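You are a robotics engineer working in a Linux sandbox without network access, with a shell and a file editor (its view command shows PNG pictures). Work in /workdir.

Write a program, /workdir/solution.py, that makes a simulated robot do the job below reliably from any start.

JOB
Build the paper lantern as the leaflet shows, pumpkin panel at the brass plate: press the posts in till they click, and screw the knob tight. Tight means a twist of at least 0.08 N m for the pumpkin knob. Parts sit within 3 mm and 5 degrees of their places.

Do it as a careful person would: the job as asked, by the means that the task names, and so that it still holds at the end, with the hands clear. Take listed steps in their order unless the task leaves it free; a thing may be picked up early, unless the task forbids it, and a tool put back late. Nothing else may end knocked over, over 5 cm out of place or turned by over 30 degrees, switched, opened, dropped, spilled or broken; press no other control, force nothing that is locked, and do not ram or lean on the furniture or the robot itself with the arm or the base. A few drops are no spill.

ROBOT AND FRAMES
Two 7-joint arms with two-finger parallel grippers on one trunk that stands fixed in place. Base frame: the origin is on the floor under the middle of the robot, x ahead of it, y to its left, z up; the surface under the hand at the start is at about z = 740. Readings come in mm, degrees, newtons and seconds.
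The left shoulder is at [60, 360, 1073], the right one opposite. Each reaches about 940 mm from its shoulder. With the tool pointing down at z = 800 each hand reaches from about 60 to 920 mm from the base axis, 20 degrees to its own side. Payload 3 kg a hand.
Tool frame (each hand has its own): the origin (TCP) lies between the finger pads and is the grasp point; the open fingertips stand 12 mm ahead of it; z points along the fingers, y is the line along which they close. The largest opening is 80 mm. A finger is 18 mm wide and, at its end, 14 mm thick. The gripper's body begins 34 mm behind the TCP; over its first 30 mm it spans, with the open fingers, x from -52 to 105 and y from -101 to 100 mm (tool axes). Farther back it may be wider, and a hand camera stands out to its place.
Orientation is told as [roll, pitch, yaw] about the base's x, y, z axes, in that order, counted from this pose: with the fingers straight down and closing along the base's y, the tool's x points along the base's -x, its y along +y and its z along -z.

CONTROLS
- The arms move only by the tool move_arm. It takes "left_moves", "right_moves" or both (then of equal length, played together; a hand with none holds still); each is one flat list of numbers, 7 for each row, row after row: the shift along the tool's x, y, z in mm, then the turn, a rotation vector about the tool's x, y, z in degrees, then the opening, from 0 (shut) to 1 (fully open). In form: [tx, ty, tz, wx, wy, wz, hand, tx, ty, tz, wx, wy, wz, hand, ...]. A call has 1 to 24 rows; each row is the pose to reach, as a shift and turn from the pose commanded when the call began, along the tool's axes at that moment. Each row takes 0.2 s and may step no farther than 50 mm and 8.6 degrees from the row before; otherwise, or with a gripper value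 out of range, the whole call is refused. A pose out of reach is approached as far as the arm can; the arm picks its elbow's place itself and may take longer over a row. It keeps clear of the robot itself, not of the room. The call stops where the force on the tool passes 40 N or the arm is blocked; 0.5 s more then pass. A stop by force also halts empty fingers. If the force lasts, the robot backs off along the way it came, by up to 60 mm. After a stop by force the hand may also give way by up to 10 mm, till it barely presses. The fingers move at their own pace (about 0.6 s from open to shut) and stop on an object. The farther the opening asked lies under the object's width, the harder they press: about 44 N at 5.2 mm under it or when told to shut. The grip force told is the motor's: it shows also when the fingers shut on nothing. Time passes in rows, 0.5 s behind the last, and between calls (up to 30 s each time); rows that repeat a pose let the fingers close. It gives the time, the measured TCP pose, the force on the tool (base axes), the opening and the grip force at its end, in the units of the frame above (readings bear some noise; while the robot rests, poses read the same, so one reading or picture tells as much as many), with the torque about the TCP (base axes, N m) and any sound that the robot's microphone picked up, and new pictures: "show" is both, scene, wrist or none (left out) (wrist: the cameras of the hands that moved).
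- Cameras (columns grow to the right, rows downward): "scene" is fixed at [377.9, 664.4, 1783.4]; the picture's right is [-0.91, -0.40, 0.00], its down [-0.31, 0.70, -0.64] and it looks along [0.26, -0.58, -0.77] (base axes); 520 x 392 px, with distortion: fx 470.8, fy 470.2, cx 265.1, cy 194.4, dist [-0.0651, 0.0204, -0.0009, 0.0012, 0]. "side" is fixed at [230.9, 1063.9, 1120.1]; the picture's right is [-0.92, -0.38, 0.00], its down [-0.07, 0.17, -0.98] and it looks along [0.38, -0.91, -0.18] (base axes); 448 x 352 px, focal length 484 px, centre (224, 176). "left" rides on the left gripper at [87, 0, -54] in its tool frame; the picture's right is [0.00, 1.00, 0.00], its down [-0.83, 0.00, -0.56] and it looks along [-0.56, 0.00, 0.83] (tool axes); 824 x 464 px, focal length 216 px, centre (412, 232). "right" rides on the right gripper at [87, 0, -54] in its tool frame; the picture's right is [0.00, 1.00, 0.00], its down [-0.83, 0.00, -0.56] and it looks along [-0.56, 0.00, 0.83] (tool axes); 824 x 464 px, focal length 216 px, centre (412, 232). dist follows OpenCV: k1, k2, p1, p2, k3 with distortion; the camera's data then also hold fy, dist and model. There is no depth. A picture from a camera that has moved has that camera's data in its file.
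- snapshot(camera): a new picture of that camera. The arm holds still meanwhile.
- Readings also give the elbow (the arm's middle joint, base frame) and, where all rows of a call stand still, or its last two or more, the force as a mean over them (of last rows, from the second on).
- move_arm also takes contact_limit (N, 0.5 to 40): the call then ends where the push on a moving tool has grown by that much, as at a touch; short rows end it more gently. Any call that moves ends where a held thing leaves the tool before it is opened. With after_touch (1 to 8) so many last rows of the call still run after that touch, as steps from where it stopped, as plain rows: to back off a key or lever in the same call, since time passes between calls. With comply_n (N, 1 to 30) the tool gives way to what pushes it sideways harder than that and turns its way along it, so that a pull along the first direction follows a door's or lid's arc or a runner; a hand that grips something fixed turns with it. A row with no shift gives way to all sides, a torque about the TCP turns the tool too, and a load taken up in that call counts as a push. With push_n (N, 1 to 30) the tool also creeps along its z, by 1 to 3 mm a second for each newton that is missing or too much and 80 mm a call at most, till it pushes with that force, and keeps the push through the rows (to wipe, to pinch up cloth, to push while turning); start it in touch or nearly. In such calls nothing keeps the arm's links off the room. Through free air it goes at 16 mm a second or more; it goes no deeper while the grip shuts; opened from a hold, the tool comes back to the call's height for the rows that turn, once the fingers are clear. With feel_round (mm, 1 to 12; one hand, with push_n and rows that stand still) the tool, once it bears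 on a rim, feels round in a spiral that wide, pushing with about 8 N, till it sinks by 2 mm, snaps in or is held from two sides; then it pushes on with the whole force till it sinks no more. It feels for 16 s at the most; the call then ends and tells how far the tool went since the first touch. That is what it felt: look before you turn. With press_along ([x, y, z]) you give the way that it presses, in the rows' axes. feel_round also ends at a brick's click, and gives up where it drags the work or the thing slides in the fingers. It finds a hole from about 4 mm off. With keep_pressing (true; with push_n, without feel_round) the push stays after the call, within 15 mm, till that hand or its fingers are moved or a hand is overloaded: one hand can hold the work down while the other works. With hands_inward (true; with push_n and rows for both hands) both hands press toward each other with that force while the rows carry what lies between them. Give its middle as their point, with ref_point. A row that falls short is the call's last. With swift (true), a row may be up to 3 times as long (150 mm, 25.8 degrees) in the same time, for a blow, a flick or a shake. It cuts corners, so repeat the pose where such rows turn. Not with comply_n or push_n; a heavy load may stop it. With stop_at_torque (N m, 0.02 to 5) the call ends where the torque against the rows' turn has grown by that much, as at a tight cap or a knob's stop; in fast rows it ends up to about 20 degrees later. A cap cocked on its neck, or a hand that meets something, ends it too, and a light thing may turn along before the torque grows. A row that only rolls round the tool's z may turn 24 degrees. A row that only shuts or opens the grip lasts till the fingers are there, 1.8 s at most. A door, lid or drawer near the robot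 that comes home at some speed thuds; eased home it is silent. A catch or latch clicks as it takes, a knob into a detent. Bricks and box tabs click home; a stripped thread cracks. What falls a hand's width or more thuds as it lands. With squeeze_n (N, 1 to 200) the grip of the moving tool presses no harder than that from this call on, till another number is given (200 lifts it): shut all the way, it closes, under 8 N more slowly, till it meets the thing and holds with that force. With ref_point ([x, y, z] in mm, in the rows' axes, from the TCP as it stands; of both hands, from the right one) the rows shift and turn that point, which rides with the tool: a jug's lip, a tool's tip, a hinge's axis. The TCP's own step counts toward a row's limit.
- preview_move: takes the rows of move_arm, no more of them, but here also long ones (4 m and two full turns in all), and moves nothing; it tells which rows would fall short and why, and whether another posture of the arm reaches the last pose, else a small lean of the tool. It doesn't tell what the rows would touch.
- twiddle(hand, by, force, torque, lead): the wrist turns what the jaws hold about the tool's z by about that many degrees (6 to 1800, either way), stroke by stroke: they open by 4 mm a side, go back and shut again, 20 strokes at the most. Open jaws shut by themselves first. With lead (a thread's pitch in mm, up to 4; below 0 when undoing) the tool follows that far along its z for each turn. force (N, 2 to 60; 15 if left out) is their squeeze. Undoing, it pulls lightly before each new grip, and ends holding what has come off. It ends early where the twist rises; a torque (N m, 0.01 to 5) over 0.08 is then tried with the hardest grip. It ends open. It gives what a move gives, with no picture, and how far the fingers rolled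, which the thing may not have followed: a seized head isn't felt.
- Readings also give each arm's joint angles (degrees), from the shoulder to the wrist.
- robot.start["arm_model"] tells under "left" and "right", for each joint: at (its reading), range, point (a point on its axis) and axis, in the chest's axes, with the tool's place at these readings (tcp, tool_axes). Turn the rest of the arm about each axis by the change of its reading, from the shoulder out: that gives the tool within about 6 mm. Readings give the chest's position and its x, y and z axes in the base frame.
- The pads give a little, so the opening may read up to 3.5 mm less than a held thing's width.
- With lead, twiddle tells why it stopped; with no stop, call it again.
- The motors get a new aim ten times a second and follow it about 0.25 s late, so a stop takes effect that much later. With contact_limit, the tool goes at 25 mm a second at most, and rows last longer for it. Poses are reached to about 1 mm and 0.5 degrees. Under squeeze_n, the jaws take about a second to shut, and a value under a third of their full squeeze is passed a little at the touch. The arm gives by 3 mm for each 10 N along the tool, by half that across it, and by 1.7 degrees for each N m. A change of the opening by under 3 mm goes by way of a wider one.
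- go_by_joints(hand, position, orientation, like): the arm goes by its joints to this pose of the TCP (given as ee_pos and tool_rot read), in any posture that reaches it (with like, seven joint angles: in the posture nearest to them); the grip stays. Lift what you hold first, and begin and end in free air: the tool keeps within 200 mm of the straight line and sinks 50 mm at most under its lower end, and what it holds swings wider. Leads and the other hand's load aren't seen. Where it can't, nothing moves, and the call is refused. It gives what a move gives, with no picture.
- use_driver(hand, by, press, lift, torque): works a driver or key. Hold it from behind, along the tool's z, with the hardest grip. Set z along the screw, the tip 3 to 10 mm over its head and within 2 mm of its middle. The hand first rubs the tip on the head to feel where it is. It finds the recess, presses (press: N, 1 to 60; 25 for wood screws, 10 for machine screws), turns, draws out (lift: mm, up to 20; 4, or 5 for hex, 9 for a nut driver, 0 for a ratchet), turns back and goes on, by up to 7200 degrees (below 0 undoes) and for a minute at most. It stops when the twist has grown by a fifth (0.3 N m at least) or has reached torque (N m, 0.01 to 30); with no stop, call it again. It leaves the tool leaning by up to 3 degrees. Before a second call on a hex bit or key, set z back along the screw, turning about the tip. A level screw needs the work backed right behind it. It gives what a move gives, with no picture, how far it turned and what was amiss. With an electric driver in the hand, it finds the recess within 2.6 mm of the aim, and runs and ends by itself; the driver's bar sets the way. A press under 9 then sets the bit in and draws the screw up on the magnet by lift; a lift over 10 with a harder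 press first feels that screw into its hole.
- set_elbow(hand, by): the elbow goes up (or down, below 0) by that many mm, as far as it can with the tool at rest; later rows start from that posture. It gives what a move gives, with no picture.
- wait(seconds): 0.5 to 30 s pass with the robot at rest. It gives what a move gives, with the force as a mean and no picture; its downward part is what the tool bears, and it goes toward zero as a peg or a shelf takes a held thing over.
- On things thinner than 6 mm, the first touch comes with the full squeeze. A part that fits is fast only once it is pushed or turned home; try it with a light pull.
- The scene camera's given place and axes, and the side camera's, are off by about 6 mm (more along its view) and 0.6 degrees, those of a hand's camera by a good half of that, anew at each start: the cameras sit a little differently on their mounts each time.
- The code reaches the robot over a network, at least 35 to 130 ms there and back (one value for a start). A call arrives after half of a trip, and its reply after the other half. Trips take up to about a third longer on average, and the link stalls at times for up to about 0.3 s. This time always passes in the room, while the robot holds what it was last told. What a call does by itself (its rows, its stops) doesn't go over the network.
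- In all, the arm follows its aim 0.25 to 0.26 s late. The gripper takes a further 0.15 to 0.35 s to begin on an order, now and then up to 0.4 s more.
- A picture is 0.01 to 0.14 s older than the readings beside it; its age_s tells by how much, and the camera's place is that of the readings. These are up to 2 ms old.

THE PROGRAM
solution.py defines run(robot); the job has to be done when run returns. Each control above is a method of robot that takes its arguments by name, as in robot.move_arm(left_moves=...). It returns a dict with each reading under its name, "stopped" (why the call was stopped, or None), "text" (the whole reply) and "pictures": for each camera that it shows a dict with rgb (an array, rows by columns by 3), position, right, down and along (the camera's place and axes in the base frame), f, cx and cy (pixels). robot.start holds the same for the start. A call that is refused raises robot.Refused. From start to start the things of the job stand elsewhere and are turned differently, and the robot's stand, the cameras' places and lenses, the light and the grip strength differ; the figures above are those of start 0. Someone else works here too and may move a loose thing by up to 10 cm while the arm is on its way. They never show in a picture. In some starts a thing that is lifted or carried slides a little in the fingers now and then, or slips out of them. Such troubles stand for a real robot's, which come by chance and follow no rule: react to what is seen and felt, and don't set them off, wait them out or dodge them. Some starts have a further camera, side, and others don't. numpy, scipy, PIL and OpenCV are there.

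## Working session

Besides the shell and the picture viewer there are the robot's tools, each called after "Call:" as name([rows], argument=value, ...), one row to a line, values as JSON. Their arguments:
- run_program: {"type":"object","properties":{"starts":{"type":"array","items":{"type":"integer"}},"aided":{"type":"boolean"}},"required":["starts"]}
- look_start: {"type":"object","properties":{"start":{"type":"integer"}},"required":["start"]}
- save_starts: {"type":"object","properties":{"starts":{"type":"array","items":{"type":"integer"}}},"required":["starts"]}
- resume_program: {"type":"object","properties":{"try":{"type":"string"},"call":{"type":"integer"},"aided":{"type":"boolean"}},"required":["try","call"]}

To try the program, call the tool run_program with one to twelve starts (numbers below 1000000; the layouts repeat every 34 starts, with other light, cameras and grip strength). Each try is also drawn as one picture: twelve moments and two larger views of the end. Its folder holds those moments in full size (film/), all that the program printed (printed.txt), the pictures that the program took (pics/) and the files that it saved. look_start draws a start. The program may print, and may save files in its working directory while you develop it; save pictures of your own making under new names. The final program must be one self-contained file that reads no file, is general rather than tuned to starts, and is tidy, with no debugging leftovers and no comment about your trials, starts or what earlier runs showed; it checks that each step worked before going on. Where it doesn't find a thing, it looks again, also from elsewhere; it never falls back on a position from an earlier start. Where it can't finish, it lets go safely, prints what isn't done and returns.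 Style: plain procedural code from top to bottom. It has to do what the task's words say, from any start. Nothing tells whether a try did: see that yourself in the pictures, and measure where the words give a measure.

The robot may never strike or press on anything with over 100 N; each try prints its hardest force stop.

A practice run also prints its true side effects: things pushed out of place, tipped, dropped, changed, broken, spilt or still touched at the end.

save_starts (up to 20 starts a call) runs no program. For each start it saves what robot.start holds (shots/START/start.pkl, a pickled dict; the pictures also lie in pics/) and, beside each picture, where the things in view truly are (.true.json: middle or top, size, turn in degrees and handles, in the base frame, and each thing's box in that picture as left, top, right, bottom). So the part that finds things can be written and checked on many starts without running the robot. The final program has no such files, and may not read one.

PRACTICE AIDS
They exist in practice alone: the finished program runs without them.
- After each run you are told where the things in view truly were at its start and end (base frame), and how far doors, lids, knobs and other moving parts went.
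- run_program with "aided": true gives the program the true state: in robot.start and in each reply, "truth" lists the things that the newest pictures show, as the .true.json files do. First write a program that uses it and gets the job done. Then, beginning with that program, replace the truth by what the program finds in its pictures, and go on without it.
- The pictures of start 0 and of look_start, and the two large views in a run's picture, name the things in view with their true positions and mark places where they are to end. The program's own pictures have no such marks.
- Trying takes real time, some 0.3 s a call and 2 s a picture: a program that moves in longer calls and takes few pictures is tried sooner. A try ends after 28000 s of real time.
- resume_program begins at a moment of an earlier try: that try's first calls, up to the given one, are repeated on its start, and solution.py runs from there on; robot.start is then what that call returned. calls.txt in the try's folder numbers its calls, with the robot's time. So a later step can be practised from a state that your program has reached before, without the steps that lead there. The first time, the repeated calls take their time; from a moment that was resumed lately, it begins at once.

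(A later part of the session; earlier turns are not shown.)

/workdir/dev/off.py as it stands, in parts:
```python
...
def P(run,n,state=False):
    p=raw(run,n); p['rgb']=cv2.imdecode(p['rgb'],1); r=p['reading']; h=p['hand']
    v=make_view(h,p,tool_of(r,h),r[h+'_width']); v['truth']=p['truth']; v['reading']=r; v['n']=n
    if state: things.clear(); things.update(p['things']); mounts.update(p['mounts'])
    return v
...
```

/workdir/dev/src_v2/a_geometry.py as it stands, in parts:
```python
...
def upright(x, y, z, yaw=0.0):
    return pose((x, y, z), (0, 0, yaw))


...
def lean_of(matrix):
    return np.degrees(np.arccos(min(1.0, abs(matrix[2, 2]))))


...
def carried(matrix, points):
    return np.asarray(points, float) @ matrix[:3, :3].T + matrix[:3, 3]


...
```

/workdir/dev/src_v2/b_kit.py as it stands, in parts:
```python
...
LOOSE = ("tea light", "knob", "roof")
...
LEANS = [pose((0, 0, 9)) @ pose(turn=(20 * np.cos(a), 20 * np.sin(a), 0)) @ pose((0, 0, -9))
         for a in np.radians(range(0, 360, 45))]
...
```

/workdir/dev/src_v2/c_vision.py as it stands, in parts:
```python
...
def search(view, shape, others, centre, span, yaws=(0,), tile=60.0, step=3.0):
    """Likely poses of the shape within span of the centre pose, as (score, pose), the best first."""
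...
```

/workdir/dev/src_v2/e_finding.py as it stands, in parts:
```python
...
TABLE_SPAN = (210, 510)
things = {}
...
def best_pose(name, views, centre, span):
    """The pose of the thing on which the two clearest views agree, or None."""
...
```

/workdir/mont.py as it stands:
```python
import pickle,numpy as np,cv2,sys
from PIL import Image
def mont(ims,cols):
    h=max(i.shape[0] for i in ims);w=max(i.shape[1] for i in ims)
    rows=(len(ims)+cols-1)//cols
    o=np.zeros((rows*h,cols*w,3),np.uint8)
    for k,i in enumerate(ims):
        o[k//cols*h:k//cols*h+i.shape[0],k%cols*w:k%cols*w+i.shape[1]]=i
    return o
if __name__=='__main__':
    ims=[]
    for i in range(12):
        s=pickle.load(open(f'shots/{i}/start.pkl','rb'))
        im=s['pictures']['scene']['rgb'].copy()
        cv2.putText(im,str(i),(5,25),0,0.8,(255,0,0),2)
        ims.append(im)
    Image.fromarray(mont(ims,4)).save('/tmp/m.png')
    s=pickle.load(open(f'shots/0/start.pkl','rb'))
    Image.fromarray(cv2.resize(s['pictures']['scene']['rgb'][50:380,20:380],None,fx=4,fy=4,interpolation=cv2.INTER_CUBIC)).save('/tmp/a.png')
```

```bash
cd /workdir/dev; cat > t20.py <<'EOF'
from off import *
import re,time
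_n=note
def note(*a): pass
for s in map(int,sys.argv[1:]):
    L_=open(f'/workdir/runs/021_start{s}/log.txt').read()
    n=int(re.search(r'p(\d+) overlook',L_)[1]); m=int(re.search(r'p(\d+) close$',L_,re.M)[1])
    views=[P((21,s),k,state=True) for k in range(n+1,m+1)]
    truth={t['name']:t for v in views for t in v['truth']}
    lost=[k for k in things if 'pose' not in things[k] and k in LOOSE]
    for name in lost:
        T=[t for t in truth.values() if name in t['name']]
        if not T: print(s,name,'no truth'); continue
        T=T[0]; out=[]
        for wide in (0,1):
            if wide: things[name].update(spread=(5,5,10,0,0,0) if name=='knob' else (5,5,10,5,5,5), leans=[] if name=='knob' else LEANS)
            w=None
            for vs in (views[:6],views):
                if w is None: w=best_pose(name,vs,upright(*things["mat"]["pose"][:2, 3], things[name]["level"]),TABLE_SPAN)
            if w is None: out.append('none'); continue
            pts=np.vstack([p['points'] for p in things[name]['shape']]); c=carried(w,(0,0,pts[:,2].max()/2))
            out.append(f"{(c-T['centre']).round(1)} {lean_of(w):.0f}")
        print(s,name,T['centre'],T['tilt'],'|',' | '.join(out),flush=True)
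EOF
(timeout 570 python -u t20.py 0 3 5 8 10 16 > /tmp/o1 2>&1 &  timeout 570 python -u t20.py 13 17 1 9 14 2 > /tmp/o2 2>&1; wait); cat /tmp/o1 /tmp/o2
```

```text
candidate tea light <687.7 327.8 746.2|-0.1 20.8 0.0> 0.43 [0.27 0.82]
candidate tea light <577.6 17.2 740.9|-0.2 0.0 0.0> 0.83 [1.00 1.00]
candidate tea light <964.7 -43.4 746.1|-20.0 0.3 -0.1> 0.73 [0.38 0.50]
candidate tea light <966.1 -53.2 747.7|0.1 -19.7 0.0> 0.71 [0.58 0.58]
candidate tea light <577.5 17.1 741.0|-0.5 0.3 0.0> 0.83 [1.00 1.00]
candidate tea light <964.2 -58.7 746.1|19.8 0.2 0.0> 0.67 [0.47 0.47]
candidate tea light <951.9 -179.7 745.1|0.2 0.4 0.0> 0.60 [0.63 0.68]
candidate tea light <687.4 329.2 747.2|-0.6 22.3 -0.0> 0.43 [0.30 0.82]
candidate tea light <577.7 17.1 740.8|-0.3 -0.1 0.2> 0.82 [1.00 1.00]
candidate tea light <963.2 -41.5 748.6|-19.9 0.4 -0.1> 0.77 [0.47 0.58]
candidate tea light <960.9 -51.2 752.1|14.1 -13.5 0.1> 0.75 [0.38 0.38]
candidate tea light <577.6 17.0 740.9|-0.9 0.3 0.0> 0.82 [1.00 1.00]
candidate tea light <960.2 -64.7 744.1|-14.1 14.4 -0.0> 0.68 [0.47 0.67]
candidate tea light <947.8 -178.9 742.9|-0.4 20.6 0.0> 0.59 [0.71 0.71]
0 tea light [578.0, 17.0, 759.0] 0 | [-0.4  0.2  0.5] 1 | [-0.3  0.3  0.4] 1
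candidate roof <734.8 -305.0 746.1|0.1 0.1 -29.6> 0.95 [0.98 1.00]
candidate roof <934.6 -330.5 746.0|0.0 0.0 -32.1> 0.04 [0.00 0.41]
candidate roof <631.2 -278.2 747.3|-0.0 -0.3 -31.4> 0.12 [0.12 0.20]
candidate roof <734.8 -305.0 746.1|0.2 0.2 -29.6> 0.95 [1.00 1.00]
candidate roof <939.0 -332.4 743.4|-5.9 -17.9 -31.2> 0.10 [0.00 0.12]
candidate roof <630.6 -277.7 748.9|-1.0 0.0 -31.3> 0.12 [0.11 0.21]
0 roof [735.0, -305.0, 771.0] 0 | [-0.1 -0.1  0.7] 0 | [-0.1 -0.1  0.7] 0
candidate knob <716.5 -30.5 745.9|0.0 0.0 0.0> 0.08 [0.33 0.47]
candidate knob <848.4 -198.5 745.6|0.0 0.0 0.0> 0.61 [0.00 0.00]
candidate knob <968.5 390.5 746.0|0.0 0.0 0.0> 0.00 [0.00 0.17]
candidate knob <730.5 -28.3 746.2|0.0 0.0 0.0> 0.14 [0.33 0.67]
candidate knob <971.5 315.5 746.0|0.0 0.0 0.0> 0.00 [0.00 0.14]
candidate knob <848.9 171.0 746.0|0.0 0.0 0.0> 0.17 [0.00 0.00]
candidate knob <844.6 -197.1 746.0|0.0 0.0 0.0> 0.59 [0.00 0.00]
candidate knob <729.5 -57.7 746.7|0.0 0.0 0.0> 0.17 [0.22 0.88]
candidate knob <730.0 -46.4 746.7|0.0 0.0 0.0> 0.21 [0.41 0.88]
candidate knob <718.7 -26.4 746.4|0.0 0.0 0.0> 0.22 [0.38 0.75]
candidate knob <848.1 -198.4 745.7|0.0 0.0 0.0> 0.57 [0.00 0.19]
candidate knob <968.5 390.5 746.0|0.0 0.0 0.0> 0.00 [0.00 0.17]
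candidate knob <732.5 -30.8 746.1|0.0 0.0 0.0> 0.29 [0.45 0.67]
candidate knob <971.5 315.5 746.0|0.0 0.0 0.0> 0.00 [0.00 0.14]
candidate knob <852.8 172.6 746.1|0.0 0.0 0.0> 0.23 [0.00 0.24]
candidate knob <845.8 -197.0 746.0|0.0 0.0 0.0> 0.57 [0.00 0.00]
candidate knob <731.9 -48.9 745.5|0.0 0.0 0.0> 0.19 [0.76 0.76]
candidate knob <727.0 -39.8 745.9|0.0 0.0 0.0> 0.12 [0.60 0.68]
candidate knob <890.2 329.0 746.0|0.0 0.0 0.0> 0.00 [0.00 0.45]
candidate knob <846.6 142.8 745.1|0.0 0.0 0.0> 0.44 [0.17 0.30]
candidate knob <851.8 136.8 746.9|0.0 0.0 0.0> 0.27 [0.33 0.33]
candidate knob <872.5 161.0 746.0|0.0 0.0 0.0> 0.00 [0.00 0.00]
candidate knob <718.2 -52.1 746.0|0.0 0.0 0.0> 0.14 [0.63 0.82]
candidate knob <853.8 191.7 745.5|0.0 0.0 0.0> 0.18 [0.14 0.33]
candidate knob <869.6 119.3 745.9|0.0 0.0 0.0> 0.01 [0.00 0.38]
candidate knob <920.3 40.0 744.8|0.0 0.0 0.0> 0.20 [0.00 0.38]
candidate knob <880.3 198.8 746.0|0.0 0.0 0.0> 0.03 [0.00 0.00]
candidate knob <718.6 -37.5 762.8|0.0 0.0 0.0> 0.97 [1.00 1.00]
candidate knob <849.1 -199.2 743.1|0.0 0.0 0.0> 0.63 [0.00 0.33]
candidate knob <968.5 390.5 746.0|0.0 0.0 0.0> 0.00 [0.00 0.17]
candidate knob <718.8 -37.4 762.7|0.0 0.0 0.0> 0.97 [1.00 1.00]
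candidate knob <971.5 315.5 746.0|0.0 0.0 0.0> 0.00 [0.00 0.14]
candidate knob <848.9 171.3 741.3|0.0 0.0 0.0> 0.37 [0.00 0.00]
candidate knob <844.6 -197.1 746.1|0.0 0.0 0.0> 0.64 [0.00 0.00]
candidate knob <718.8 -38.0 762.7|0.0 0.0 0.0> 0.99 [1.00 1.00]
candidate knob <718.8 -37.7 762.7|0.0 0.0 0.0> 0.99 [1.00 1.00]
0 knob [719.0, -38.0, 776.0] 0 | none | [-0.2  0.   0.7] 0
candidate tea light <594.0 -307.2 747.1|-0.5 -0.2 0.0> 0.89 [1.00 1.00]
candidate tea light <909.6 -312.3 746.4|-14.2 -14.0 -0.0> 0.54 [0.30 0.41]
candidate tea light <921.7 -117.7 745.8|-0.1 0.4 0.0> 1.00 [0.47 0.58]
candidate tea light <917.8 -210.0 748.7|0.1 -19.5 0.0> 0.57 [0.38 0.45]
candidate tea light <594.1 -307.4 747.0|-1.0 -0.5 0.0> 0.88 [1.00 1.00]
candidate tea light <921.4 -155.5 747.4|14.0 -13.8 0.0> 0.93 [0.58 0.58]
candidate tea light <594.0 -307.2 747.2|-0.7 -0.3 -0.3> 0.89 [1.00 1.00]
candidate tea light <907.1 -307.2 747.4|19.7 -0.1 0.0> 0.58 [0.24 0.41]
candidate tea light <919.8 -118.7 748.1|0.1 0.4 0.0> 1.00 [0.47 0.47]
candidate tea light <917.3 -209.4 749.3|-0.0 -19.0 0.0> 0.64 [0.38 0.45]
candidate tea light <594.2 -307.5 747.0|-1.8 -1.0 -0.3> 0.87 [1.00 1.00]
candidate tea light <920.3 -157.0 749.0|14.0 -13.4 -0.1> 0.81 [0.58 0.58]
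3 tea light [594.0, -307.0, 764.0] 0 | [-0.1 -0.   1.6] 1 | [-0.1  0.1  1.7] 1
candidate roof <685.6 -413.1 746.1|-0.0 0.0 -20.4> 0.97 [0.96 1.00]
candidate roof <620.9 -462.7 746.1|0.0 -0.0 18.4> 0.10 [0.12 0.23]
candidate roof <685.6 -413.1 746.1|-0.0 0.0 -20.4> 0.97 [0.96 1.00]
candidate roof <623.8 -457.7 750.3|18.6 -10.8 15.8> 0.13 [0.05 0.07]
3 roof [686.0, -413.0, 771.0] 0 | [-0.4 -0.1  0.7] 0 | [-0.4 -0.1  0.7] 0
candidate knob <678.8 -174.5 746.8|0.0 0.0 0.0> 1.00 [0.92 1.00]
candidate knob <805.6 97.8 746.0|0.0 0.0 0.0> 0.05 [0.00 0.15]
candidate knob <922.3 304.9 746.0|0.0 0.0 0.0> 0.02 [0.00 0.27]
candidate knob <929.5 225.5 746.0|0.0 0.0 0.0> 0.00 [0.00 0.19]
candidate knob <804.9 -243.3 745.8|0.0 0.0 0.0> 0.22 [0.00 0.14]
candidate knob <678.7 -174.5 747.0|0.0 0.0 0.0> 1.00 [0.92 1.00]
candidate knob <806.0 98.1 745.7|0.0 0.0 0.0> 0.09 [0.14 0.19]
candidate knob <923.6 304.1 746.6|0.0 0.0 0.0> 0.05 [0.00 0.27]
candidate knob <929.4 225.5 745.8|0.0 0.0 0.0> 0.00 [0.00 0.19]
candidate knob <804.5 -243.0 745.1|0.0 0.0 0.0> 0.19 [0.14 0.33]
3 knob [679.0, -174.0, 760.0] 0 | [-0.2 -0.5  0.8] 0 | [-0.3 -0.5  1. ] 0
candidate tea light <539.6 424.9 744.7|-0.1 20.0 0.0> 0.17 [0.00 0.55]
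candidate tea light <644.2 -120.9 746.4|0.3 0.1 0.0> 0.64 [0.75 0.83]
candidate tea light <881.5 -181.3 743.8|-14.0 -14.2 0.0> 0.28 [0.00 0.47]
candidate tea light <955.0 29.0 744.0|0.0 0.0 0.0> 0.00 [0.38 0.58]
candidate tea light <550.5 -40.0 743.8|19.6 -0.2 -0.0> 0.06 [0.00 0.27]
candidate tea light <644.2 -121.0 746.3|0.0 0.1 0.0> 0.64 [0.75 0.83]
candidate tea light <539.6 425.0 744.8|-0.1 19.9 0.0> 0.14 [0.00 0.55]
candidate tea light <644.2 -120.9 746.4|0.5 0.1 0.2> 0.64 [0.75 0.83]
candidate tea light <882.0 -181.5 742.2|-14.1 -14.3 0.1> 0.28 [0.00 0.24]
candidate tea light <953.0 27.6 744.1|0.3 20.2 0.0> 1.00 [0.00 0.00]
candidate tea light <551.4 -39.4 739.7|19.8 -0.4 -0.1> 0.07 [0.13 0.18]
candidate tea light <644.1 -121.0 746.4|0.1 0.2 0.3> 0.63 [0.75 0.83]
5 tea light [644.0, -121.0, 764.0] 0 | [ 0.2 -0.1  0.8] 0 | [ 0.2 -0.   0.9] 0
candidate roof <710.1 -27.7 746.1|0.0 0.0 2.7> 0.41 [0.41 0.56]
candidate roof <723.4 -135.6 745.8|-0.1 0.1 9.9> 0.26 [0.40 0.42]
candidate roof <724.7 -145.4 745.8|-0.1 0.2 8.3> 0.27 [0.45 0.52]
candidate roof <938.5 -380.5 746.0|-0.0 -0.0 -30.3> 0.05 [0.00 0.11]
candidate roof <722.4 -184.8 746.4|0.0 -0.1 0.2> 0.20 [0.18 0.31]
candidate roof <669.6 -125.1 745.9|0.0 0.0 0.2> 0.18 [0.04 0.07]
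candidate roof <724.7 -157.1 746.9|0.1 -0.0 9.7> 0.27 [0.37 0.55]
candidate roof <727.5 -171.7 746.2|-0.1 0.0 7.7> 0.27 [0.49 0.58]
candidate roof <709.7 -27.3 746.4|0.1 0.3 3.1> 0.38 [0.48 0.55]
candidate roof <723.0 -136.5 746.4|-0.1 -0.1 11.7> 0.22 [0.38 0.44]
candidate roof <723.5 -146.8 747.0|0.1 0.4 9.2> 0.21 [0.51 0.51]
candidate roof <938.9 -380.3 746.0|-0.0 -0.0 -30.2> 0.04 [0.00 0.11]
candidate roof <715.1 -186.2 747.0|0.1 0.0 -1.7> 0.12 [0.28 0.60]
candidate roof <669.6 -120.4 745.7|-0.0 -0.1 0.1> 0.18 [0.14 0.16]
candidate roof <722.3 -154.1 747.7|-0.2 -0.6 9.4> 0.22 [0.45 0.65]
candidate roof <725.9 -172.0 747.9|-0.4 -0.3 8.6> 0.21 [0.51 0.53]
candidate roof <717.4 -145.7 750.0|-0.0 -0.1 3.5> 0.26 [0.49 0.61]
candidate roof <720.8 -124.3 746.4|-0.1 -0.0 1.7> 0.19 [0.53 0.60]
candidate roof <718.0 -151.2 748.9|0.1 0.0 3.7> 0.26 [0.49 0.59]
candidate roof <722.4 -211.7 746.4|0.0 -0.0 -0.0> 0.21 [0.21 0.61]
candidate roof <719.9 -111.4 745.9|-0.1 0.2 5.9> 0.20 [0.43 0.44]
candidate roof <699.5 -29.1 740.9|-5.2 17.4 -3.4> 0.50 [0.43 0.55]
candidate roof <715.9 -146.3 764.1|-10.2 6.6 1.6> 0.88 [0.75 0.90]
candidate roof <715.9 -146.4 764.0|-10.3 6.6 1.6> 0.87 [0.75 0.90]
candidate roof <939.5 -389.6 748.9|-17.9 10.2 -30.9> 0.10 [0.00 0.40]
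candidate roof <717.9 -177.7 754.3|1.3 1.7 1.0> 0.27 [0.39 0.61]
candidate roof <670.0 -121.2 752.8|-0.5 -13.5 -0.1> 0.26 [0.07 0.16]
candidate roof <721.0 -155.4 757.2|-11.0 5.3 2.6> 0.41 [0.61 0.84]
candidate roof <723.3 -160.1 753.5|-11.9 4.6 3.9> 0.35 [0.50 0.77]
5 roof [719.0, -142.0, 789.0] 12 | none | [-0.2  0.3  0.1] 12
candidate knob <782.7 -213.4 747.8|0.0 0.0 0.0> 0.72 [0.83 0.92]
candidate knob <847.5 307.9 745.9|0.0 0.0 0.0> 0.02 [0.00 0.00]
candidate knob <968.7 339.4 746.0|0.0 0.0 0.0> 0.04 [0.00 0.41]
candidate knob <920.9 146.3 745.9|0.0 0.0 0.0> 0.23 [0.00 0.00]
candidate knob <866.5 -1.0 746.0|0.0 0.0 0.0> 0.00 [0.00 0.00]
candidate knob <843.8 97.9 746.1|0.0 0.0 0.0> 0.65 [0.00 0.27]
candidate knob <849.3 140.6 746.0|0.0 0.0 0.0> 0.67 [0.24 0.33]
candidate knob <953.6 -426.9 746.0|0.0 0.0 0.0> 0.00 [0.00 0.47]
candidate knob <944.5 -352.0 746.0|0.0 0.0 0.0> 0.00 [0.00 0.58]
candidate knob <978.4 -384.1 746.0|0.0 0.0 0.0> 0.09 [0.00 0.58]
candidate knob <782.5 -213.4 748.1|0.0 0.0 0.0> 0.71 [0.75 0.83]
candidate knob <847.7 307.9 744.6|0.0 0.0 0.0> 0.02 [0.00 0.00]
candidate knob <968.4 339.6 746.3|0.0 0.0 0.0> 0.04 [0.00 0.41]
candidate knob <921.3 146.4 744.2|0.0 0.0 0.0> 0.23 [0.00 0.00]
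candidate knob <866.5 -1.0 746.0|0.0 0.0 0.0> 0.00 [0.00 0.00]
candidate knob <844.0 97.9 746.3|0.0 0.0 0.0> 0.63 [0.00 0.27]
candidate knob <853.2 138.8 743.1|0.0 0.0 0.0> 0.51 [0.15 0.33]
candidate knob <954.8 -426.4 747.6|0.0 0.0 0.0> 0.04 [0.00 0.24]
candidate knob <944.5 -352.0 746.0|0.0 0.0 0.0> 0.00 [0.00 0.58]
candidate knob <977.9 -384.7 746.7|0.0 0.0 0.0> 0.04 [0.00 0.50]
5 knob [782.0, -213.0, 761.0] 11 | [ 0.7 -0.4  0.8] 0 | [ 0.5 -0.4  1.1] 0
candidate tea light <683.9 -374.1 746.7|0.5 0.4 0.0> 0.93 [1.00 1.00]
candidate tea light <638.6 504.5 744.0|-0.0 0.0 0.0> 0.04 [0.00 0.58]
candidate tea light <949.7 84.8 744.4|-0.0 0.2 0.0> 1.00 [0.33 0.33]
candidate tea light <684.0 -374.2 746.7|0.3 0.1 0.0> 0.93 [1.00 1.00]
candidate tea light <548.4 -30.3 743.5|0.3 20.1 -0.1> 0.08 [0.12 0.33]
candidate tea light <683.8 -374.0 746.7|1.0 0.9 0.3> 0.92 [1.00 1.00]
candidate tea light <638.6 504.5 744.0|-0.0 0.0 0.0> 0.04 [0.00 0.58]
candidate tea light <949.6 84.9 744.2|-0.1 0.4 0.0> 1.00 [0.33 0.47]
candidate tea light <683.9 -374.1 746.7|0.5 0.2 0.5> 0.94 [1.00 1.00]
candidate tea light <555.5 -29.8 736.3|-13.7 -14.2 0.0> 0.09 [0.00 0.36]
8 tea light [684.0, -374.0, 764.0] 0 | [-0.  -0.3  1.2] 0 | [ 0.  -0.3  1.2] 1
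candidate roof <664.4 -211.4 746.1|0.1 0.0 9.5> 0.98 [0.97 1.00]
candidate roof <664.4 -211.4 746.1|0.1 0.0 9.5> 0.98 [0.98 1.00]
8 roof [664.0, -211.0, 771.0] 0 | [ 0.4 -0.4  0.7] 0 | [ 0.4 -0.4  0.7] 0
candidate tea light <735.2 -90.1 747.4|0.4 0.4 0.0> 0.73 [0.83 1.00]
candidate tea light <907.1 -140.0 745.6|-0.1 0.1 0.0> 0.64 [0.63 0.68]
candidate tea light <735.4 -90.2 747.2|0.3 -0.1 0.0> 0.75 [0.83 1.00]
candidate tea light <914.4 -1.6 745.8|0.1 0.3 0.0> 1.00 [0.38 0.47]
candidate tea light <915.5 -51.5 747.6|-13.9 -13.9 -0.0> 0.90 [0.47 0.47]
candidate tea light <735.2 -90.5 747.3|-0.3 0.2 0.0> 0.75 [0.83 1.00]
candidate tea light <926.5 231.5 744.0|0.0 0.0 0.0> 0.00 [0.00 0.00]
candidate tea light <735.0 -90.1 747.5|0.7 1.0 0.1> 0.74 [0.83 1.00]
candidate tea light <901.0 -137.8 743.6|-0.5 20.1 0.2> 0.63 [0.63 0.76]
candidate tea light <735.4 -90.2 747.4|0.4 -0.1 0.1> 0.75 [0.83 1.00]
candidate tea light <912.8 -1.5 747.5|0.1 0.4 -0.0> 1.00 [0.38 0.47]
candidate tea light <913.6 -50.1 749.5|-13.8 -13.8 0.0> 0.81 [0.47 0.47]
candidate tea light <735.2 -90.6 747.5|-0.8 0.6 0.0> 0.74 [0.83 1.00]
candidate tea light <926.5 231.5 744.0|0.0 0.0 0.0> 0.00 [0.00 0.00]
10 tea light [735.0, -91.0, 764.0] 0 | [0.3 0.6 1.8] 0 | [0.4 0.7 1.9] 0
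candidate roof <698.6 -278.4 746.7|-0.0 0.2 10.5> 0.98 [0.98 1.00]
candidate roof <698.6 -278.4 746.7|-0.0 0.4 10.5> 0.97 [0.98 1.00]
10 roof [698.0, -278.0, 771.0] 0 | [ 0.7 -0.4  1.3] 0 | [ 0.8 -0.4  1.3] 0
candidate knob <665.1 -149.8 747.2|0.0 0.0 0.0> 0.99 [0.92 1.00]
candidate knob <818.4 374.1 746.0|0.0 0.0 0.0> 0.02 [0.00 0.00]
candidate knob <916.0 389.0 746.0|0.0 0.0 0.0> 0.00 [0.00 0.33]
candidate knob <809.5 153.5 746.0|0.0 0.0 0.0> 0.00 [0.00 0.00]
candidate knob <812.5 84.5 746.0|0.0 0.0 0.0> 0.00 [0.00 0.00]
candidate knob <796.1 139.0 746.0|0.0 0.0 0.0> 0.38 [0.17 0.19]
candidate knob <824.2 182.6 746.0|0.0 0.0 0.0> 0.04 [0.00 0.00]
candidate knob <665.0 -149.7 747.4|0.0 0.0 0.0> 1.00 [0.92 1.00]
candidate knob <818.4 374.9 755.2|0.0 0.0 0.0> 0.05 [0.00 0.00]
candidate knob <916.0 389.0 746.0|0.0 0.0 0.0> 0.00 [0.00 0.33]
candidate knob <809.5 153.5 746.0|0.0 0.0 0.0> 0.00 [0.00 0.00]
candidate knob <812.5 84.5 746.0|0.0 0.0 0.0> 0.00 [0.00 0.00]
candidate knob <796.4 139.3 748.5|0.0 0.0 0.0> 0.44 [0.17 0.27]
candidate knob <824.2 182.6 746.5|0.0 0.0 0.0> 0.04 [0.00 0.00]
10 knob [665.0, -150.0, 760.0] 0 | [0.1 0.2 1.2] 0 | [0.  0.3 1.4] 0
candidate tea light <687.4 334.1 746.3|0.1 20.9 -0.0> 0.46 [0.27 0.71]
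candidate tea light <953.5 236.9 746.4|14.1 -14.1 0.0> 0.71 [0.60 0.67]
candidate tea light <953.6 225.6 746.8|-0.0 -19.5 -0.0> 0.64 [0.45 0.67]
candidate tea light <689.9 251.8 743.8|-20.0 -0.2 0.0> 0.39 [0.30 0.75]
candidate tea light <676.5 -64.2 745.6|-0.1 20.1 0.0> 0.42 [0.50 0.50]
candidate tea light <959.3 181.3 744.2|0.1 0.0 0.0> 0.89 [0.47 0.58]
candidate tea light <884.4 -254.4 744.3|-0.0 -20.0 -0.0> 0.07 [0.00 0.00]
candidate tea light <687.2 334.4 744.7|-14.4 13.6 0.1> 0.47 [0.60 0.82]
candidate tea light <950.3 236.1 743.6|14.6 14.5 -0.0> 0.73 [0.67 0.67]
candidate tea light <952.9 228.3 748.5|13.9 -13.6 0.0> 0.61 [0.60 0.67]
candidate tea light <689.5 251.9 743.5|-19.9 0.1 -0.0> 0.49 [0.30 0.75]
candidate tea light <679.5 -62.7 749.2|13.7 -14.1 -0.0> 0.39 [0.60 0.76]
candidate tea light <960.2 185.6 747.5|14.0 -13.9 0.0> 0.76 [0.47 0.64]
candidate tea light <881.4 -257.5 744.5|-20.0 -0.0 0.0> 0.06 [0.17 0.24]
candidate tea light <959.6 159.1 742.0|-14.1 13.8 0.0> 0.85 [0.47 0.47]
candidate tea light <542.6 470.1 741.2|-20.5 -0.1 0.0> 0.06 [0.40 0.42]
candidate tea light <673.4 -73.3 747.9|14.5 15.0 0.1> 0.20 [0.50 0.75]
candidate tea light <539.7 -119.7 745.6|-14.1 14.1 0.0> 0.06 [0.15 0.33]
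candidate tea light <672.1 -59.3 743.1|15.1 14.5 -0.1> 0.28 [0.83 0.88]
candidate tea light <687.1 335.1 747.6|-0.6 23.3 0.2> 0.49 [0.27 0.71]
candidate tea light <954.8 233.1 745.3|0.2 -19.8 0.0> 0.75 [0.60 0.67]
candidate tea light <953.8 226.3 747.9|-0.6 -18.4 -0.3> 0.67 [0.45 0.67]
< truncated lines 222-356 >
...94.1 744.6|0.0 0.0 0.0> 0.04 [0.00 0.33]
candidate knob <844.2 42.9 745.9|0.0 0.0 0.0> 0.67 [0.14 0.27]
candidate knob <849.4 69.1 740.8|0.0 0.0 0.0> 0.55 [0.00 0.00]
candidate knob <864.3 -35.3 745.6|0.0 0.0 0.0> 0.03 [0.00 0.00]
candidate knob <697.4 -159.9 746.5|0.0 0.0 0.0> 0.61 [0.83 0.92]
candidate knob <937.9 -460.5 730.9|0.0 0.0 0.0> 0.07 [0.00 0.17]
candidate knob <863.5 37.0 746.3|0.0 0.0 0.0> 0.04 [0.00 0.33]
13 knob [697.0, -159.0, 760.0] 0 | [ 0.4 -0.9  0.5] 0 | [ 0.4 -0.9  0.5] 0
candidate tea light <597.1 -248.4 746.5|0.4 0.4 0.0> 0.74 [0.67 0.67]
candidate tea light <923.5 -163.0 744.0|0.0 0.0 0.0> 0.00 [0.19 0.33]
candidate tea light <819.0 -180.0 744.3|0.0 19.7 -0.0> 0.19 [0.00 0.00]
candidate tea light <597.1 -248.5 746.4|0.0 0.2 0.0> 0.75 [0.67 0.67]
candidate tea light <926.2 224.2 745.2|-14.2 -14.1 -0.0> 0.67 [0.33 0.47]
candidate tea light <847.0 -458.6 744.0|20.0 -0.1 -0.0> 0.09 [0.00 0.00]
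candidate tea light <838.1 -291.4 745.0|14.2 14.2 0.0> 0.16 [0.00 0.00]
candidate tea light <597.1 -248.6 746.5|0.1 0.0 0.0> 0.67 [0.67 0.67]
candidate tea light <923.9 -158.3 745.3|19.9 0.0 0.0> 1.00 [0.00 0.47]
candidate tea light <818.4 -181.4 744.7|0.1 19.7 -0.0> 0.15 [0.19 0.38]
candidate tea light <597.1 -248.6 746.5|-0.2 -0.2 0.0> 0.68 [0.67 0.67]
candidate tea light <926.3 224.2 745.2|-14.3 -14.1 -0.0> 0.77 [0.47 0.58]
candidate tea light <847.1 -458.9 743.9|20.0 -0.1 -0.0> 0.08 [0.00 0.00]
candidate tea light <844.9 -290.2 745.9|-0.1 -19.9 -0.0> 0.13 [0.00 0.00]
candidate tea light <640.0 286.0 741.4|0.0 0.1 0.0> 0.45 [0.08 0.41]
candidate tea light <499.0 -179.0 744.6|-0.3 -20.1 -0.0> 0.08 [0.18 0.55]
candidate tea light <597.0 -248.3 746.6|0.6 0.7 -0.1> 0.74 [0.67 0.67]
candidate tea light <923.5 -163.0 744.0|0.0 0.0 0.0> 0.00 [0.19 0.33]
candidate tea light <821.0 -176.9 744.3|14.0 14.1 -0.0> 0.20 [0.00 0.13]
candidate tea light <597.1 -248.5 746.5|0.2 0.4 -0.0> 0.74 [0.67 0.67]
candidate tea light <925.7 224.3 745.5|-14.2 -14.1 0.0> 0.67 [0.33 0.47]
candidate tea light <849.5 -461.7 749.4|0.1 -19.7 0.0> 0.14 [0.00 0.00]
candidate tea light <839.2 -295.3 746.1|-20.2 -0.1 0.0> 0.24 [0.00 0.17]
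candidate tea light <597.1 -248.5 746.6|0.1 0.0 -0.6> 0.67 [0.67 0.67]
candidate tea light <924.1 -158.4 746.0|19.4 0.1 0.0> 0.80 [0.00 0.47]
candidate tea light <820.0 -183.0 750.9|-19.9 0.2 -0.0> 0.21 [0.17 0.19]
candidate tea light <597.2 -248.6 746.5|-0.2 -0.3 -0.4> 0.68 [0.67 0.67]
candidate tea light <923.7 224.0 747.7|-19.6 0.0 -0.1> 0.84 [0.47 0.58]
candidate tea light <840.8 -462.1 738.7|0.2 19.6 -0.1> 0.16 [0.00 0.14]
candidate tea light <839.6 -292.7 749.4|-0.2 20.5 0.0> 0.11 [0.15 0.19]
candidate tea light <640.0 290.1 741.3|20.2 -0.5 -0.2> 0.43 [0.14 0.38]
candidate tea light <498.4 -178.0 747.1|13.6 -14.2 -0.1> 0.08 [0.09 0.36]
17 tea light [597.0, -249.0, 764.0] 0 | none | none
candidate roof <651.1 -170.4 745.8|0.1 0.0 12.6> 0.14 [0.10 0.53]
candidate roof <651.0 -253.8 745.9|-0.0 -0.0 8.6> 0.09 [0.04 0.41]
candidate roof <651.6 -170.5 746.5|0.1 0.1 11.0> 0.12 [0.33 0.46]
candidate roof <651.4 -251.5 745.9|-0.0 -0.0 8.8> 0.09 [0.09 0.41]
candidate roof <660.1 -229.6 746.9|-0.1 -0.1 10.5> 0.14 [0.35 0.68]
candidate roof <658.3 -214.9 748.0|-0.2 0.1 0.3> 0.15 [0.39 0.58]
candidate roof <649.6 -163.2 750.5|21.4 2.7 9.9> 0.27 [0.18 0.38]
candidate roof <652.4 -250.1 746.3|19.4 -18.5 10.3> 0.16 [0.06 0.09]
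candidate roof <651.8 -169.4 752.2|-0.7 12.8 7.2> 0.20 [0.43 0.55]
candidate roof <654.0 -248.0 744.0|15.2 -12.8 6.8> 0.13 [0.20 0.30]
candidate roof <667.5 -225.6 752.8|2.3 -25.3 7.7> 0.22 [0.41 0.41]
candidate roof <657.2 -214.3 751.4|-2.1 13.6 7.1> 0.26 [0.38 0.60]
17 roof [655.0, -192.0, 796.0] 6 | none | none
candidate knob <795.3 93.4 745.8|0.0 0.0 0.0> 0.55 [0.14 0.15]
candidate knob <798.1 141.1 746.2|0.0 0.0 0.0> 0.67 [0.00 0.00]
candidate knob <922.0 350.0 746.0|0.0 0.0 0.0> 0.00 [0.00 0.27]
candidate knob <794.2 94.2 746.0|0.0 0.0 0.0> 0.61 [0.00 0.17]
candidate knob <926.0 264.2 746.2|0.0 0.0 0.0> 0.07 [0.00 0.00]
candidate knob <871.1 148.9 745.8|0.0 0.0 0.0> 0.16 [0.00 0.00]
candidate knob <814.0 30.5 746.0|0.0 0.0 0.0> 0.00 [0.00 0.00]
candidate knob <796.5 -249.0 746.1|0.0 0.0 0.0> 0.57 [0.00 0.19]
candidate knob <896.6 -414.3 746.0|0.0 0.0 0.0> 0.04 [0.00 0.47]
candidate knob <868.4 -367.7 745.9|0.0 0.0 0.0> 0.20 [0.00 0.47]
candidate knob <898.1 -351.9 746.0|0.0 0.0 0.0> 0.00 [0.00 0.33]
candidate knob <796.1 95.0 745.2|0.0 0.0 0.0> 0.56 [0.25 0.30]
candidate knob <796.4 137.3 745.7|0.0 0.0 0.0> 0.73 [0.17 0.24]
candidate knob <922.0 350.0 746.0|0.0 0.0 0.0> 0.00 [0.00 0.27]
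candidate knob <794.1 96.8 746.1|0.0 0.0 0.0> 0.45 [0.27 0.30]
candidate knob <928.0 263.2 746.2|0.0 0.0 0.0> 0.13 [0.00 0.00]
candidate knob <869.7 148.9 745.4|0.0 0.0 0.0> 0.24 [0.00 0.00]
candidate knob <814.0 30.5 746.0|0.0 0.0 0.0> 0.00 [0.00 0.00]
candidate knob <796.6 -247.2 745.2|0.0 0.0 0.0> 0.71 [0.00 0.24]
candidate knob <896.6 -414.3 746.0|0.0 0.0 0.0> 0.02 [0.00 0.47]
candidate knob <868.1 -367.4 745.8|0.0 0.0 0.0> 0.09 [0.00 0.47]
candidate knob <898.1 -351.9 746.0|0.0 0.0 0.0> 0.00 [0.00 0.33]
candidate knob <849.7 310.8 746.0|0.0 0.0 0.0> 0.03 [0.00 0.13]
candidate knob <806.7 131.7 746.1|0.0 0.0 0.0> 0.12 [0.00 0.38]
candidate knob <835.0 230.1 746.0|0.0 0.0 0.0> 0.00 [0.00 0.00]
candidate knob <821.5 114.5 746.0|0.0 0.0 0.0> 0.00 [0.00 0.33]
candidate knob <903.2 -279.7 745.9|0.0 0.0 0.0> 0.03 [0.00 0.19]
candidate knob <804.7 146.6 745.9|0.0 0.0 0.0> 0.19 [0.24 0.24]
candidate knob <811.0 80.2 746.0|0.0 0.0 0.0> 0.00 [0.00 0.19]
candidate knob <817.0 68.0 746.0|0.0 0.0 0.0> 0.00 [0.00 0.00]
candidate knob <869.1 -15.1 745.3|0.0 0.0 0.0> 0.24 [0.00 0.00]
candidate knob <820.2 148.7 746.0|0.0 0.0 0.0> 0.02 [0.19 0.47]
candidate knob <798.7 95.1 742.4|0.0 0.0 0.0> 0.42 [0.15 0.30]
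candidate knob <798.0 140.8 744.5|0.0 0.0 0.0> 0.69 [0.00 0.00]
candidate knob <922.0 350.0 746.0|0.0 0.0 0.0> 0.00 [0.00 0.27]
candidate knob <794.1 94.1 746.0|0.0 0.0 0.0> 0.60 [0.00 0.30]
candidate knob <926.3 265.3 751.2|0.0 0.0 0.0> 0.06 [0.00 0.00]
candidate knob <872.2 150.9 741.9|0.0 0.0 0.0> 0.23 [0.00 0.00]
candidate knob <814.0 30.5 746.0|0.0 0.0 0.0> 0.00 [0.00 0.00]
candidate knob <796.5 -248.5 747.3|0.0 0.0 0.0> 0.54 [0.19 0.24]
candidate knob <896.6 -414.3 745.9|0.0 0.0 0.0> 0.04 [0.00 0.47]
candidate knob <870.6 -368.6 743.7|0.0 0.0 0.0> 0.25 [0.00 0.00]
candidate knob <898.1 -351.9 746.0|0.0 0.0 0.0> 0.00 [0.00 0.33]
candidate knob <796.6 95.6 744.3|0.0 0.0 0.0> 0.52 [0.14 0.30]
candidate knob <796.7 138.5 745.2|0.0 0.0 0.0> 0.74 [0.19 0.33]
candidate knob <922.0 350.0 746.0|0.0 0.0 0.0> 0.00 [0.00 0.27]
candidate knob <793.8 96.6 746.5|0.0 0.0 0.0> 0.48 [0.17 0.27]
candidate knob <928.0 263.4 747.3|0.0 0.0 0.0> 0.14 [0.00 0.00]
candidate knob <871.9 151.1 742.0|0.0 0.0 0.0> 0.18 [0.00 0.00]
candidate knob <814.0 30.5 746.0|0.0 0.0 0.0> 0.00 [0.00 0.00]
candidate knob <797.1 -247.4 744.7|0.0 0.0 0.0> 0.67 [0.00 0.33]
candidate knob <896.6 -414.3 745.9|0.0 0.0 0.0> 0.02 [0.00 0.47]
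candidate knob <869.2 -369.6 743.6|0.0 0.0 0.0> 0.11 [0.00 0.00]
candidate knob <898.1 -351.9 746.0|0.0 0.0 0.0> 0.00 [0.00 0.33]
candidate knob <850.2 310.7 746.8|0.0 0.0 0.0> 0.02 [0.00 0.00]
candidate knob <807.7 131.2 744.7|0.0 0.0 0.0> 0.14 [0.19 0.47]
candidate knob <834.9 230.3 746.2|0.0 0.0 0.0> 0.00 [0.00 0.00]
candidate knob <821.5 114.5 746.0|0.0 0.0 0.0> 0.00 [0.00 0.33]
candidate knob <903.8 -278.8 745.9|0.0 0.0 0.0> 0.01 [0.33 0.38]
candidate knob <803.7 146.1 747.4|0.0 0.0 0.0> 0.33 [0.47 0.50]
candidate knob <810.4 79.7 742.5|0.0 0.0 0.0> 0.03 [0.00 0.33]
candidate knob <817.0 68.0 745.9|0.0 0.0 0.0> 0.00 [0.00 0.00]
candidate knob <872.7 -16.6 740.8|0.0 0.0 0.0> 0.24 [0.00 0.38]
candidate knob <820.0 149.0 746.0|0.0 0.0 0.0> 0.02 [0.33 0.47]
17 knob [693.0, -188.0, 760.0] 0 | none | none
candidate knob <663.7 -150.6 746.7|0.0 0.0 0.0> 1.00 [1.00 1.00]
candidate knob <716.8 257.6 746.2|0.0 0.0 0.0> 0.06 [0.00 0.63]
candidate knob <723.5 168.1 746.1|0.0 0.0 0.0> 0.09 [0.19 0.55]
candidate knob <636.0 126.7 745.9|0.0 0.0 0.0> 0.68 [0.00 0.19]
candidate knob <612.8 102.9 745.8|0.0 0.0 0.0> 0.03 [0.00 0.68]
candidate knob <685.8 134.0 746.1|0.0 0.0 0.0> 0.14 [0.00 0.59]
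candidate knob <722.5 120.5 746.0|0.0 0.0 0.0> 0.00 [0.00 0.00]
candidate knob <663.7 -150.6 746.8|0.0 0.0 0.0> 0.98 [0.92 1.00]
candidate knob <716.5 257.1 746.7|0.0 0.0 0.0> 0.06 [0.00 0.63]
candidate knob <722.6 168.1 746.9|0.0 0.0 0.0> 0.07 [0.19 0.55]
candidate knob <636.0 126.5 745.5|0.0 0.0 0.0> 0.68 [0.00 0.19]
candidate knob <610.7 102.6 747.2|0.0 0.0 0.0> 0.06 [0.00 0.63]
candidate knob <685.3 134.4 746.5|0.0 0.0 0.0> 0.13 [0.00 0.56]
candidate knob <722.5 120.5 746.0|0.0 0.0 0.0> 0.00 [0.00 0.00]
1 knob [663.0, -151.0, 760.0] 0 | [0.7 0.4 0.7] 0 | [0.7 0.4 0.8] 0
candidate knob <688.9 -212.2 746.6|0.0 0.0 0.0> 0.95 [0.92 1.00]
candidate knob <813.4 55.4 746.3|0.0 0.0 0.0> 0.29 [0.35 0.71]
candidate knob <745.2 44.4 745.8|0.0 0.0 0.0> 0.22 [0.42 0.50]
candidate knob <819.7 36.4 746.2|0.0 0.0 0.0> 0.24 [0.50 0.75]
candidate knob <816.8 66.1 745.6|0.0 0.0 0.0> 0.21 [0.35 0.56]
candidate knob <814.6 15.5 746.5|0.0 0.0 0.0> 0.26 [0.50 0.64]
candidate knob <821.1 72.7 745.6|0.0 0.0 0.0> 0.21 [0.25 0.63]
candidate knob <821.1 19.6 745.7|0.0 0.0 0.0> 0.26 [0.50 0.70]
candidate knob <688.9 -212.2 746.8|0.0 0.0 0.0> 0.95 [0.92 1.00]
candidate knob <812.8 52.7 750.0|0.0 0.0 0.0> 0.28 [0.33 0.76]
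candidate knob <747.0 43.9 743.4|0.0 0.0 0.0> 0.17 [0.27 0.67]
candidate knob <818.9 35.7 747.1|0.0 0.0 0.0> 0.20 [0.50 0.68]
candidate knob <816.0 67.6 748.1|0.0 0.0 0.0> 0.30 [0.38 0.56]
candidate knob <813.6 20.2 751.5|0.0 0.0 0.0> 0.41 [0.67 0.70]
candidate knob <821.2 70.5 746.8|0.0 0.0 0.0> 0.19 [0.25 0.50]
candidate knob <820.9 18.2 745.4|0.0 0.0 0.0> 0.18 [0.33 0.70]
9 knob [689.0, -212.0, 760.0] 0 | [-0.1 -0.2  0.6] 0 | [-0.1 -0.2  0.8] 0
candidate knob <750.4 -235.9 746.2|0.0 0.0 0.0> 1.00 [0.92 0.94]
candidate knob <722.5 116.4 745.8|0.0 0.0 0.0> 0.25 [0.50 0.58]
candidate knob <736.0 -71.5 746.0|0.0 0.0 0.0> 0.00 [0.00 0.19]
candidate knob <720.1 106.7 745.3|0.0 0.0 0.0> 0.36 [0.58 0.67]
candidate knob <750.4 -235.9 746.3|0.0 0.0 0.0> 1.00 [0.92 1.00]
candidate knob <721.6 116.0 748.5|0.0 0.0 0.0> 0.26 [0.50 0.75]
candidate knob <736.5 -72.3 751.4|0.0 0.0 0.0> 0.02 [0.00 0.17]
candidate knob <720.2 106.5 744.8|0.0 0.0 0.0> 0.37 [0.58 0.75]
14 knob [750.0, -236.0, 760.0] 0 | [0.4 0.1 0.2] 0 | [0.4 0.1 0.3] 0
candidate roof <675.2 -126.7 746.4|0.0 0.0 5.6> 0.22 [0.30 0.40]
candidate roof <683.7 -150.3 747.1|0.2 0.1 14.2> 0.32 [0.55 0.56]
candidate roof <681.5 -155.9 746.3|-0.1 0.0 8.8> 0.34 [0.64 0.72]
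candidate roof <674.3 -223.1 745.5|-0.0 -0.0 -1.4> 0.23 [0.09 0.48]
candidate roof <674.7 -131.7 755.6|-17.5 -1.5 4.9> 0.45 [0.46 0.51]
candidate roof <676.1 -153.4 763.0|-16.2 -0.9 5.8> 0.98 [0.87 0.96]
candidate roof <676.1 -153.4 763.0|-16.2 -0.9 5.8> 0.98 [0.87 0.96]
candidate roof <675.6 -223.8 742.0|2.0 3.1 -2.7> 0.23 [0.10 0.39]
2 roof [676.0, -146.0, 788.0] 16 | [  5.5  -9.9 -16.1] 0 | [-0.6 -0.3 -0.4] 16
candidate knob <797.9 147.7 745.6|0.0 0.0 0.0> 0.37 [0.15 0.17]
candidate knob <815.5 333.5 746.0|0.0 0.0 0.0> 0.00 [0.00 0.00]
candidate knob <921.8 394.2 746.0|0.0 0.0 0.0> 0.04 [0.00 0.27]
candidate knob <794.8 143.2 746.0|0.0 0.0 0.0> 0.53 [0.25 0.27]
candidate knob <925.8 316.2 746.0|0.0 0.0 0.0> 0.02 [0.00 0.19]
candidate knob <800.6 130.2 746.0|0.0 0.0 0.0> 0.11 [0.14 0.14]
candidate knob <802.9 -200.5 746.0|0.0 0.0 0.0> 0.22 [0.00 0.00]
candidate knob <799.3 191.8 746.0|0.0 0.0 0.0> 0.74 [0.33 0.38]
candidate knob <697.8 20.6 746.1|0.0 0.0 0.0> 0.19 [0.00 0.17]
candidate knob <904.0 -309.9 746.0|0.0 0.0 0.0> 0.00 [0.00 0.19]
candidate knob <796.4 144.9 744.9|0.0 0.0 0.0> 0.52 [0.15 0.30]
candidate knob <815.4 333.6 746.0|0.0 0.0 0.0> 0.00 [0.00 0.00]
candidate knob <921.8 394.2 746.0|0.0 0.0 0.0> 0.02 [0.00 0.27]
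candidate knob <796.1 143.4 745.3|0.0 0.0 0.0> 0.50 [0.25 0.30]
candidate knob <925.8 316.2 746.0|0.0 0.0 0.0> 0.01 [0.00 0.19]
candidate knob <797.2 138.4 745.8|0.0 0.0 0.0> 0.37 [0.30 0.45]
candidate knob <799.0 -201.7 745.4|0.0 0.0 0.0> 0.58 [0.17 0.24]
candidate knob <798.1 190.0 745.9|0.0 0.0 0.0> 0.64 [0.27 0.45]
candidate knob <696.2 21.2 746.2|0.0 0.0 0.0> 0.16 [0.00 0.33]
candidate knob <904.0 -309.9 746.0|0.0 0.0 0.0> 0.00 [0.00 0.19]
candidate knob <807.7 -171.9 746.0|0.0 0.0 0.0> 0.07 [0.00 0.00]
candidate knob <932.5 12.5 746.0|0.0 0.0 0.0> 0.00 [0.00 0.00]
candidate knob <888.9 445.5 746.0|0.0 0.0 0.0> 0.02 [0.00 0.47]
candidate knob <860.0 -148.2 747.5|0.0 0.0 0.0> 0.12 [0.00 0.00]
candidate knob <810.5 215.3 746.2|0.0 0.0 0.0> 0.10 [0.33 0.47]
candidate knob <848.4 329.7 746.0|0.0 0.0 0.0> 0.04 [0.00 0.00]
candidate knob <870.4 35.9 745.0|0.0 0.0 0.0> 0.22 [0.00 0.38]
candidate knob <818.5 114.5 746.0|0.0 0.0 0.0> 0.00 [0.00 0.00]
candidate knob <821.2 197.1 746.0|0.0 0.0 0.0> 0.08 [0.00 0.47]
candidate knob <871.2 136.3 744.5|0.0 0.0 0.0> 0.12 [0.00 0.47]
candidate knob <799.5 147.2 742.8|0.0 0.0 0.0> 0.31 [0.00 0.27]
candidate knob <815.5 333.5 746.0|0.0 0.0 0.0> 0.00 [0.00 0.00]
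candidate knob <921.9 394.1 745.3|0.0 0.0 0.0> 0.04 [0.00 0.27]
candidate knob <794.7 143.2 746.1|0.0 0.0 0.0> 0.53 [0.25 0.27]
candidate knob <925.7 316.2 745.5|0.0 0.0 0.0> 0.05 [0.00 0.00]
candidate knob <800.4 129.8 749.9|0.0 0.0 0.0> 0.29 [0.24 0.25]
candidate knob <801.3 -199.2 745.1|0.0 0.0 0.0> 0.39 [0.00 0.00]
candidate knob <799.1 191.9 746.3|0.0 0.0 0.0> 0.69 [0.33 0.38]
candidate knob <697.0 21.5 746.0|0.0 0.0 0.0> 0.00 [0.00 0.58]
candidate knob <904.1 -309.9 746.0|0.0 0.0 0.0> 0.00 [0.00 0.19]
candidate knob <797.3 146.1 743.6|0.0 0.0 0.0> 0.49 [0.15 0.17]
candidate knob <815.8 333.1 746.1|0.0 0.0 0.0> 0.02 [0.00 0.00]
candidate knob <921.9 394.1 745.3|0.0 0.0 0.0> 0.02 [0.00 0.27]
candidate knob <796.4 144.0 744.7|0.0 0.0 0.0> 0.51 [0.25 0.30]
candidate knob <925.7 316.2 745.5|0.0 0.0 0.0> 0.02 [0.00 0.00]
candidate knob <796.5 139.2 748.0|0.0 0.0 0.0> 0.40 [0.33 0.41]
candidate knob <799.1 -201.6 744.1|0.0 0.0 0.0> 0.54 [0.00 0.24]
candidate knob <799.2 191.7 746.0|0.0 0.0 0.0> 0.69 [0.33 0.38]
candidate knob <697.0 21.5 746.0|0.0 0.0 0.0> 0.00 [0.00 0.58]
candidate knob <904.1 -309.9 746.0|0.0 0.0 0.0> 0.00 [0.00 0.19]
candidate knob <807.7 -171.8 746.4|0.0 0.0 0.0> 0.07 [0.00 0.00]
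candidate knob <932.5 12.5 746.0|0.0 0.0 0.0> 0.00 [0.00 0.00]
candidate knob <888.9 445.5 746.1|0.0 0.0 0.0> 0.02 [0.00 0.47]
candidate knob <856.7 -146.1 753.5|0.0 0.0 0.0> 0.19 [0.00 0.19]
candidate knob <812.0 213.9 748.9|0.0 0.0 0.0> 0.03 [0.00 0.24]
candidate knob <848.6 329.9 745.6|0.0 0.0 0.0> 0.04 [0.00 0.00]
candidate knob <871.8 35.5 742.7|0.0 0.0 0.0> 0.24 [0.00 0.58]
candidate knob <818.5 114.5 746.0|0.0 0.0 0.0> 0.00 [0.00 0.00]
candidate knob <821.4 198.1 745.7|0.0 0.0 0.0> 0.04 [0.00 0.24]
candidate knob <873.8 137.9 741.0|0.0 0.0 0.0> 0.12 [0.00 0.33]
2 knob [670.0, -192.0, 760.0] 0 | none | none
```

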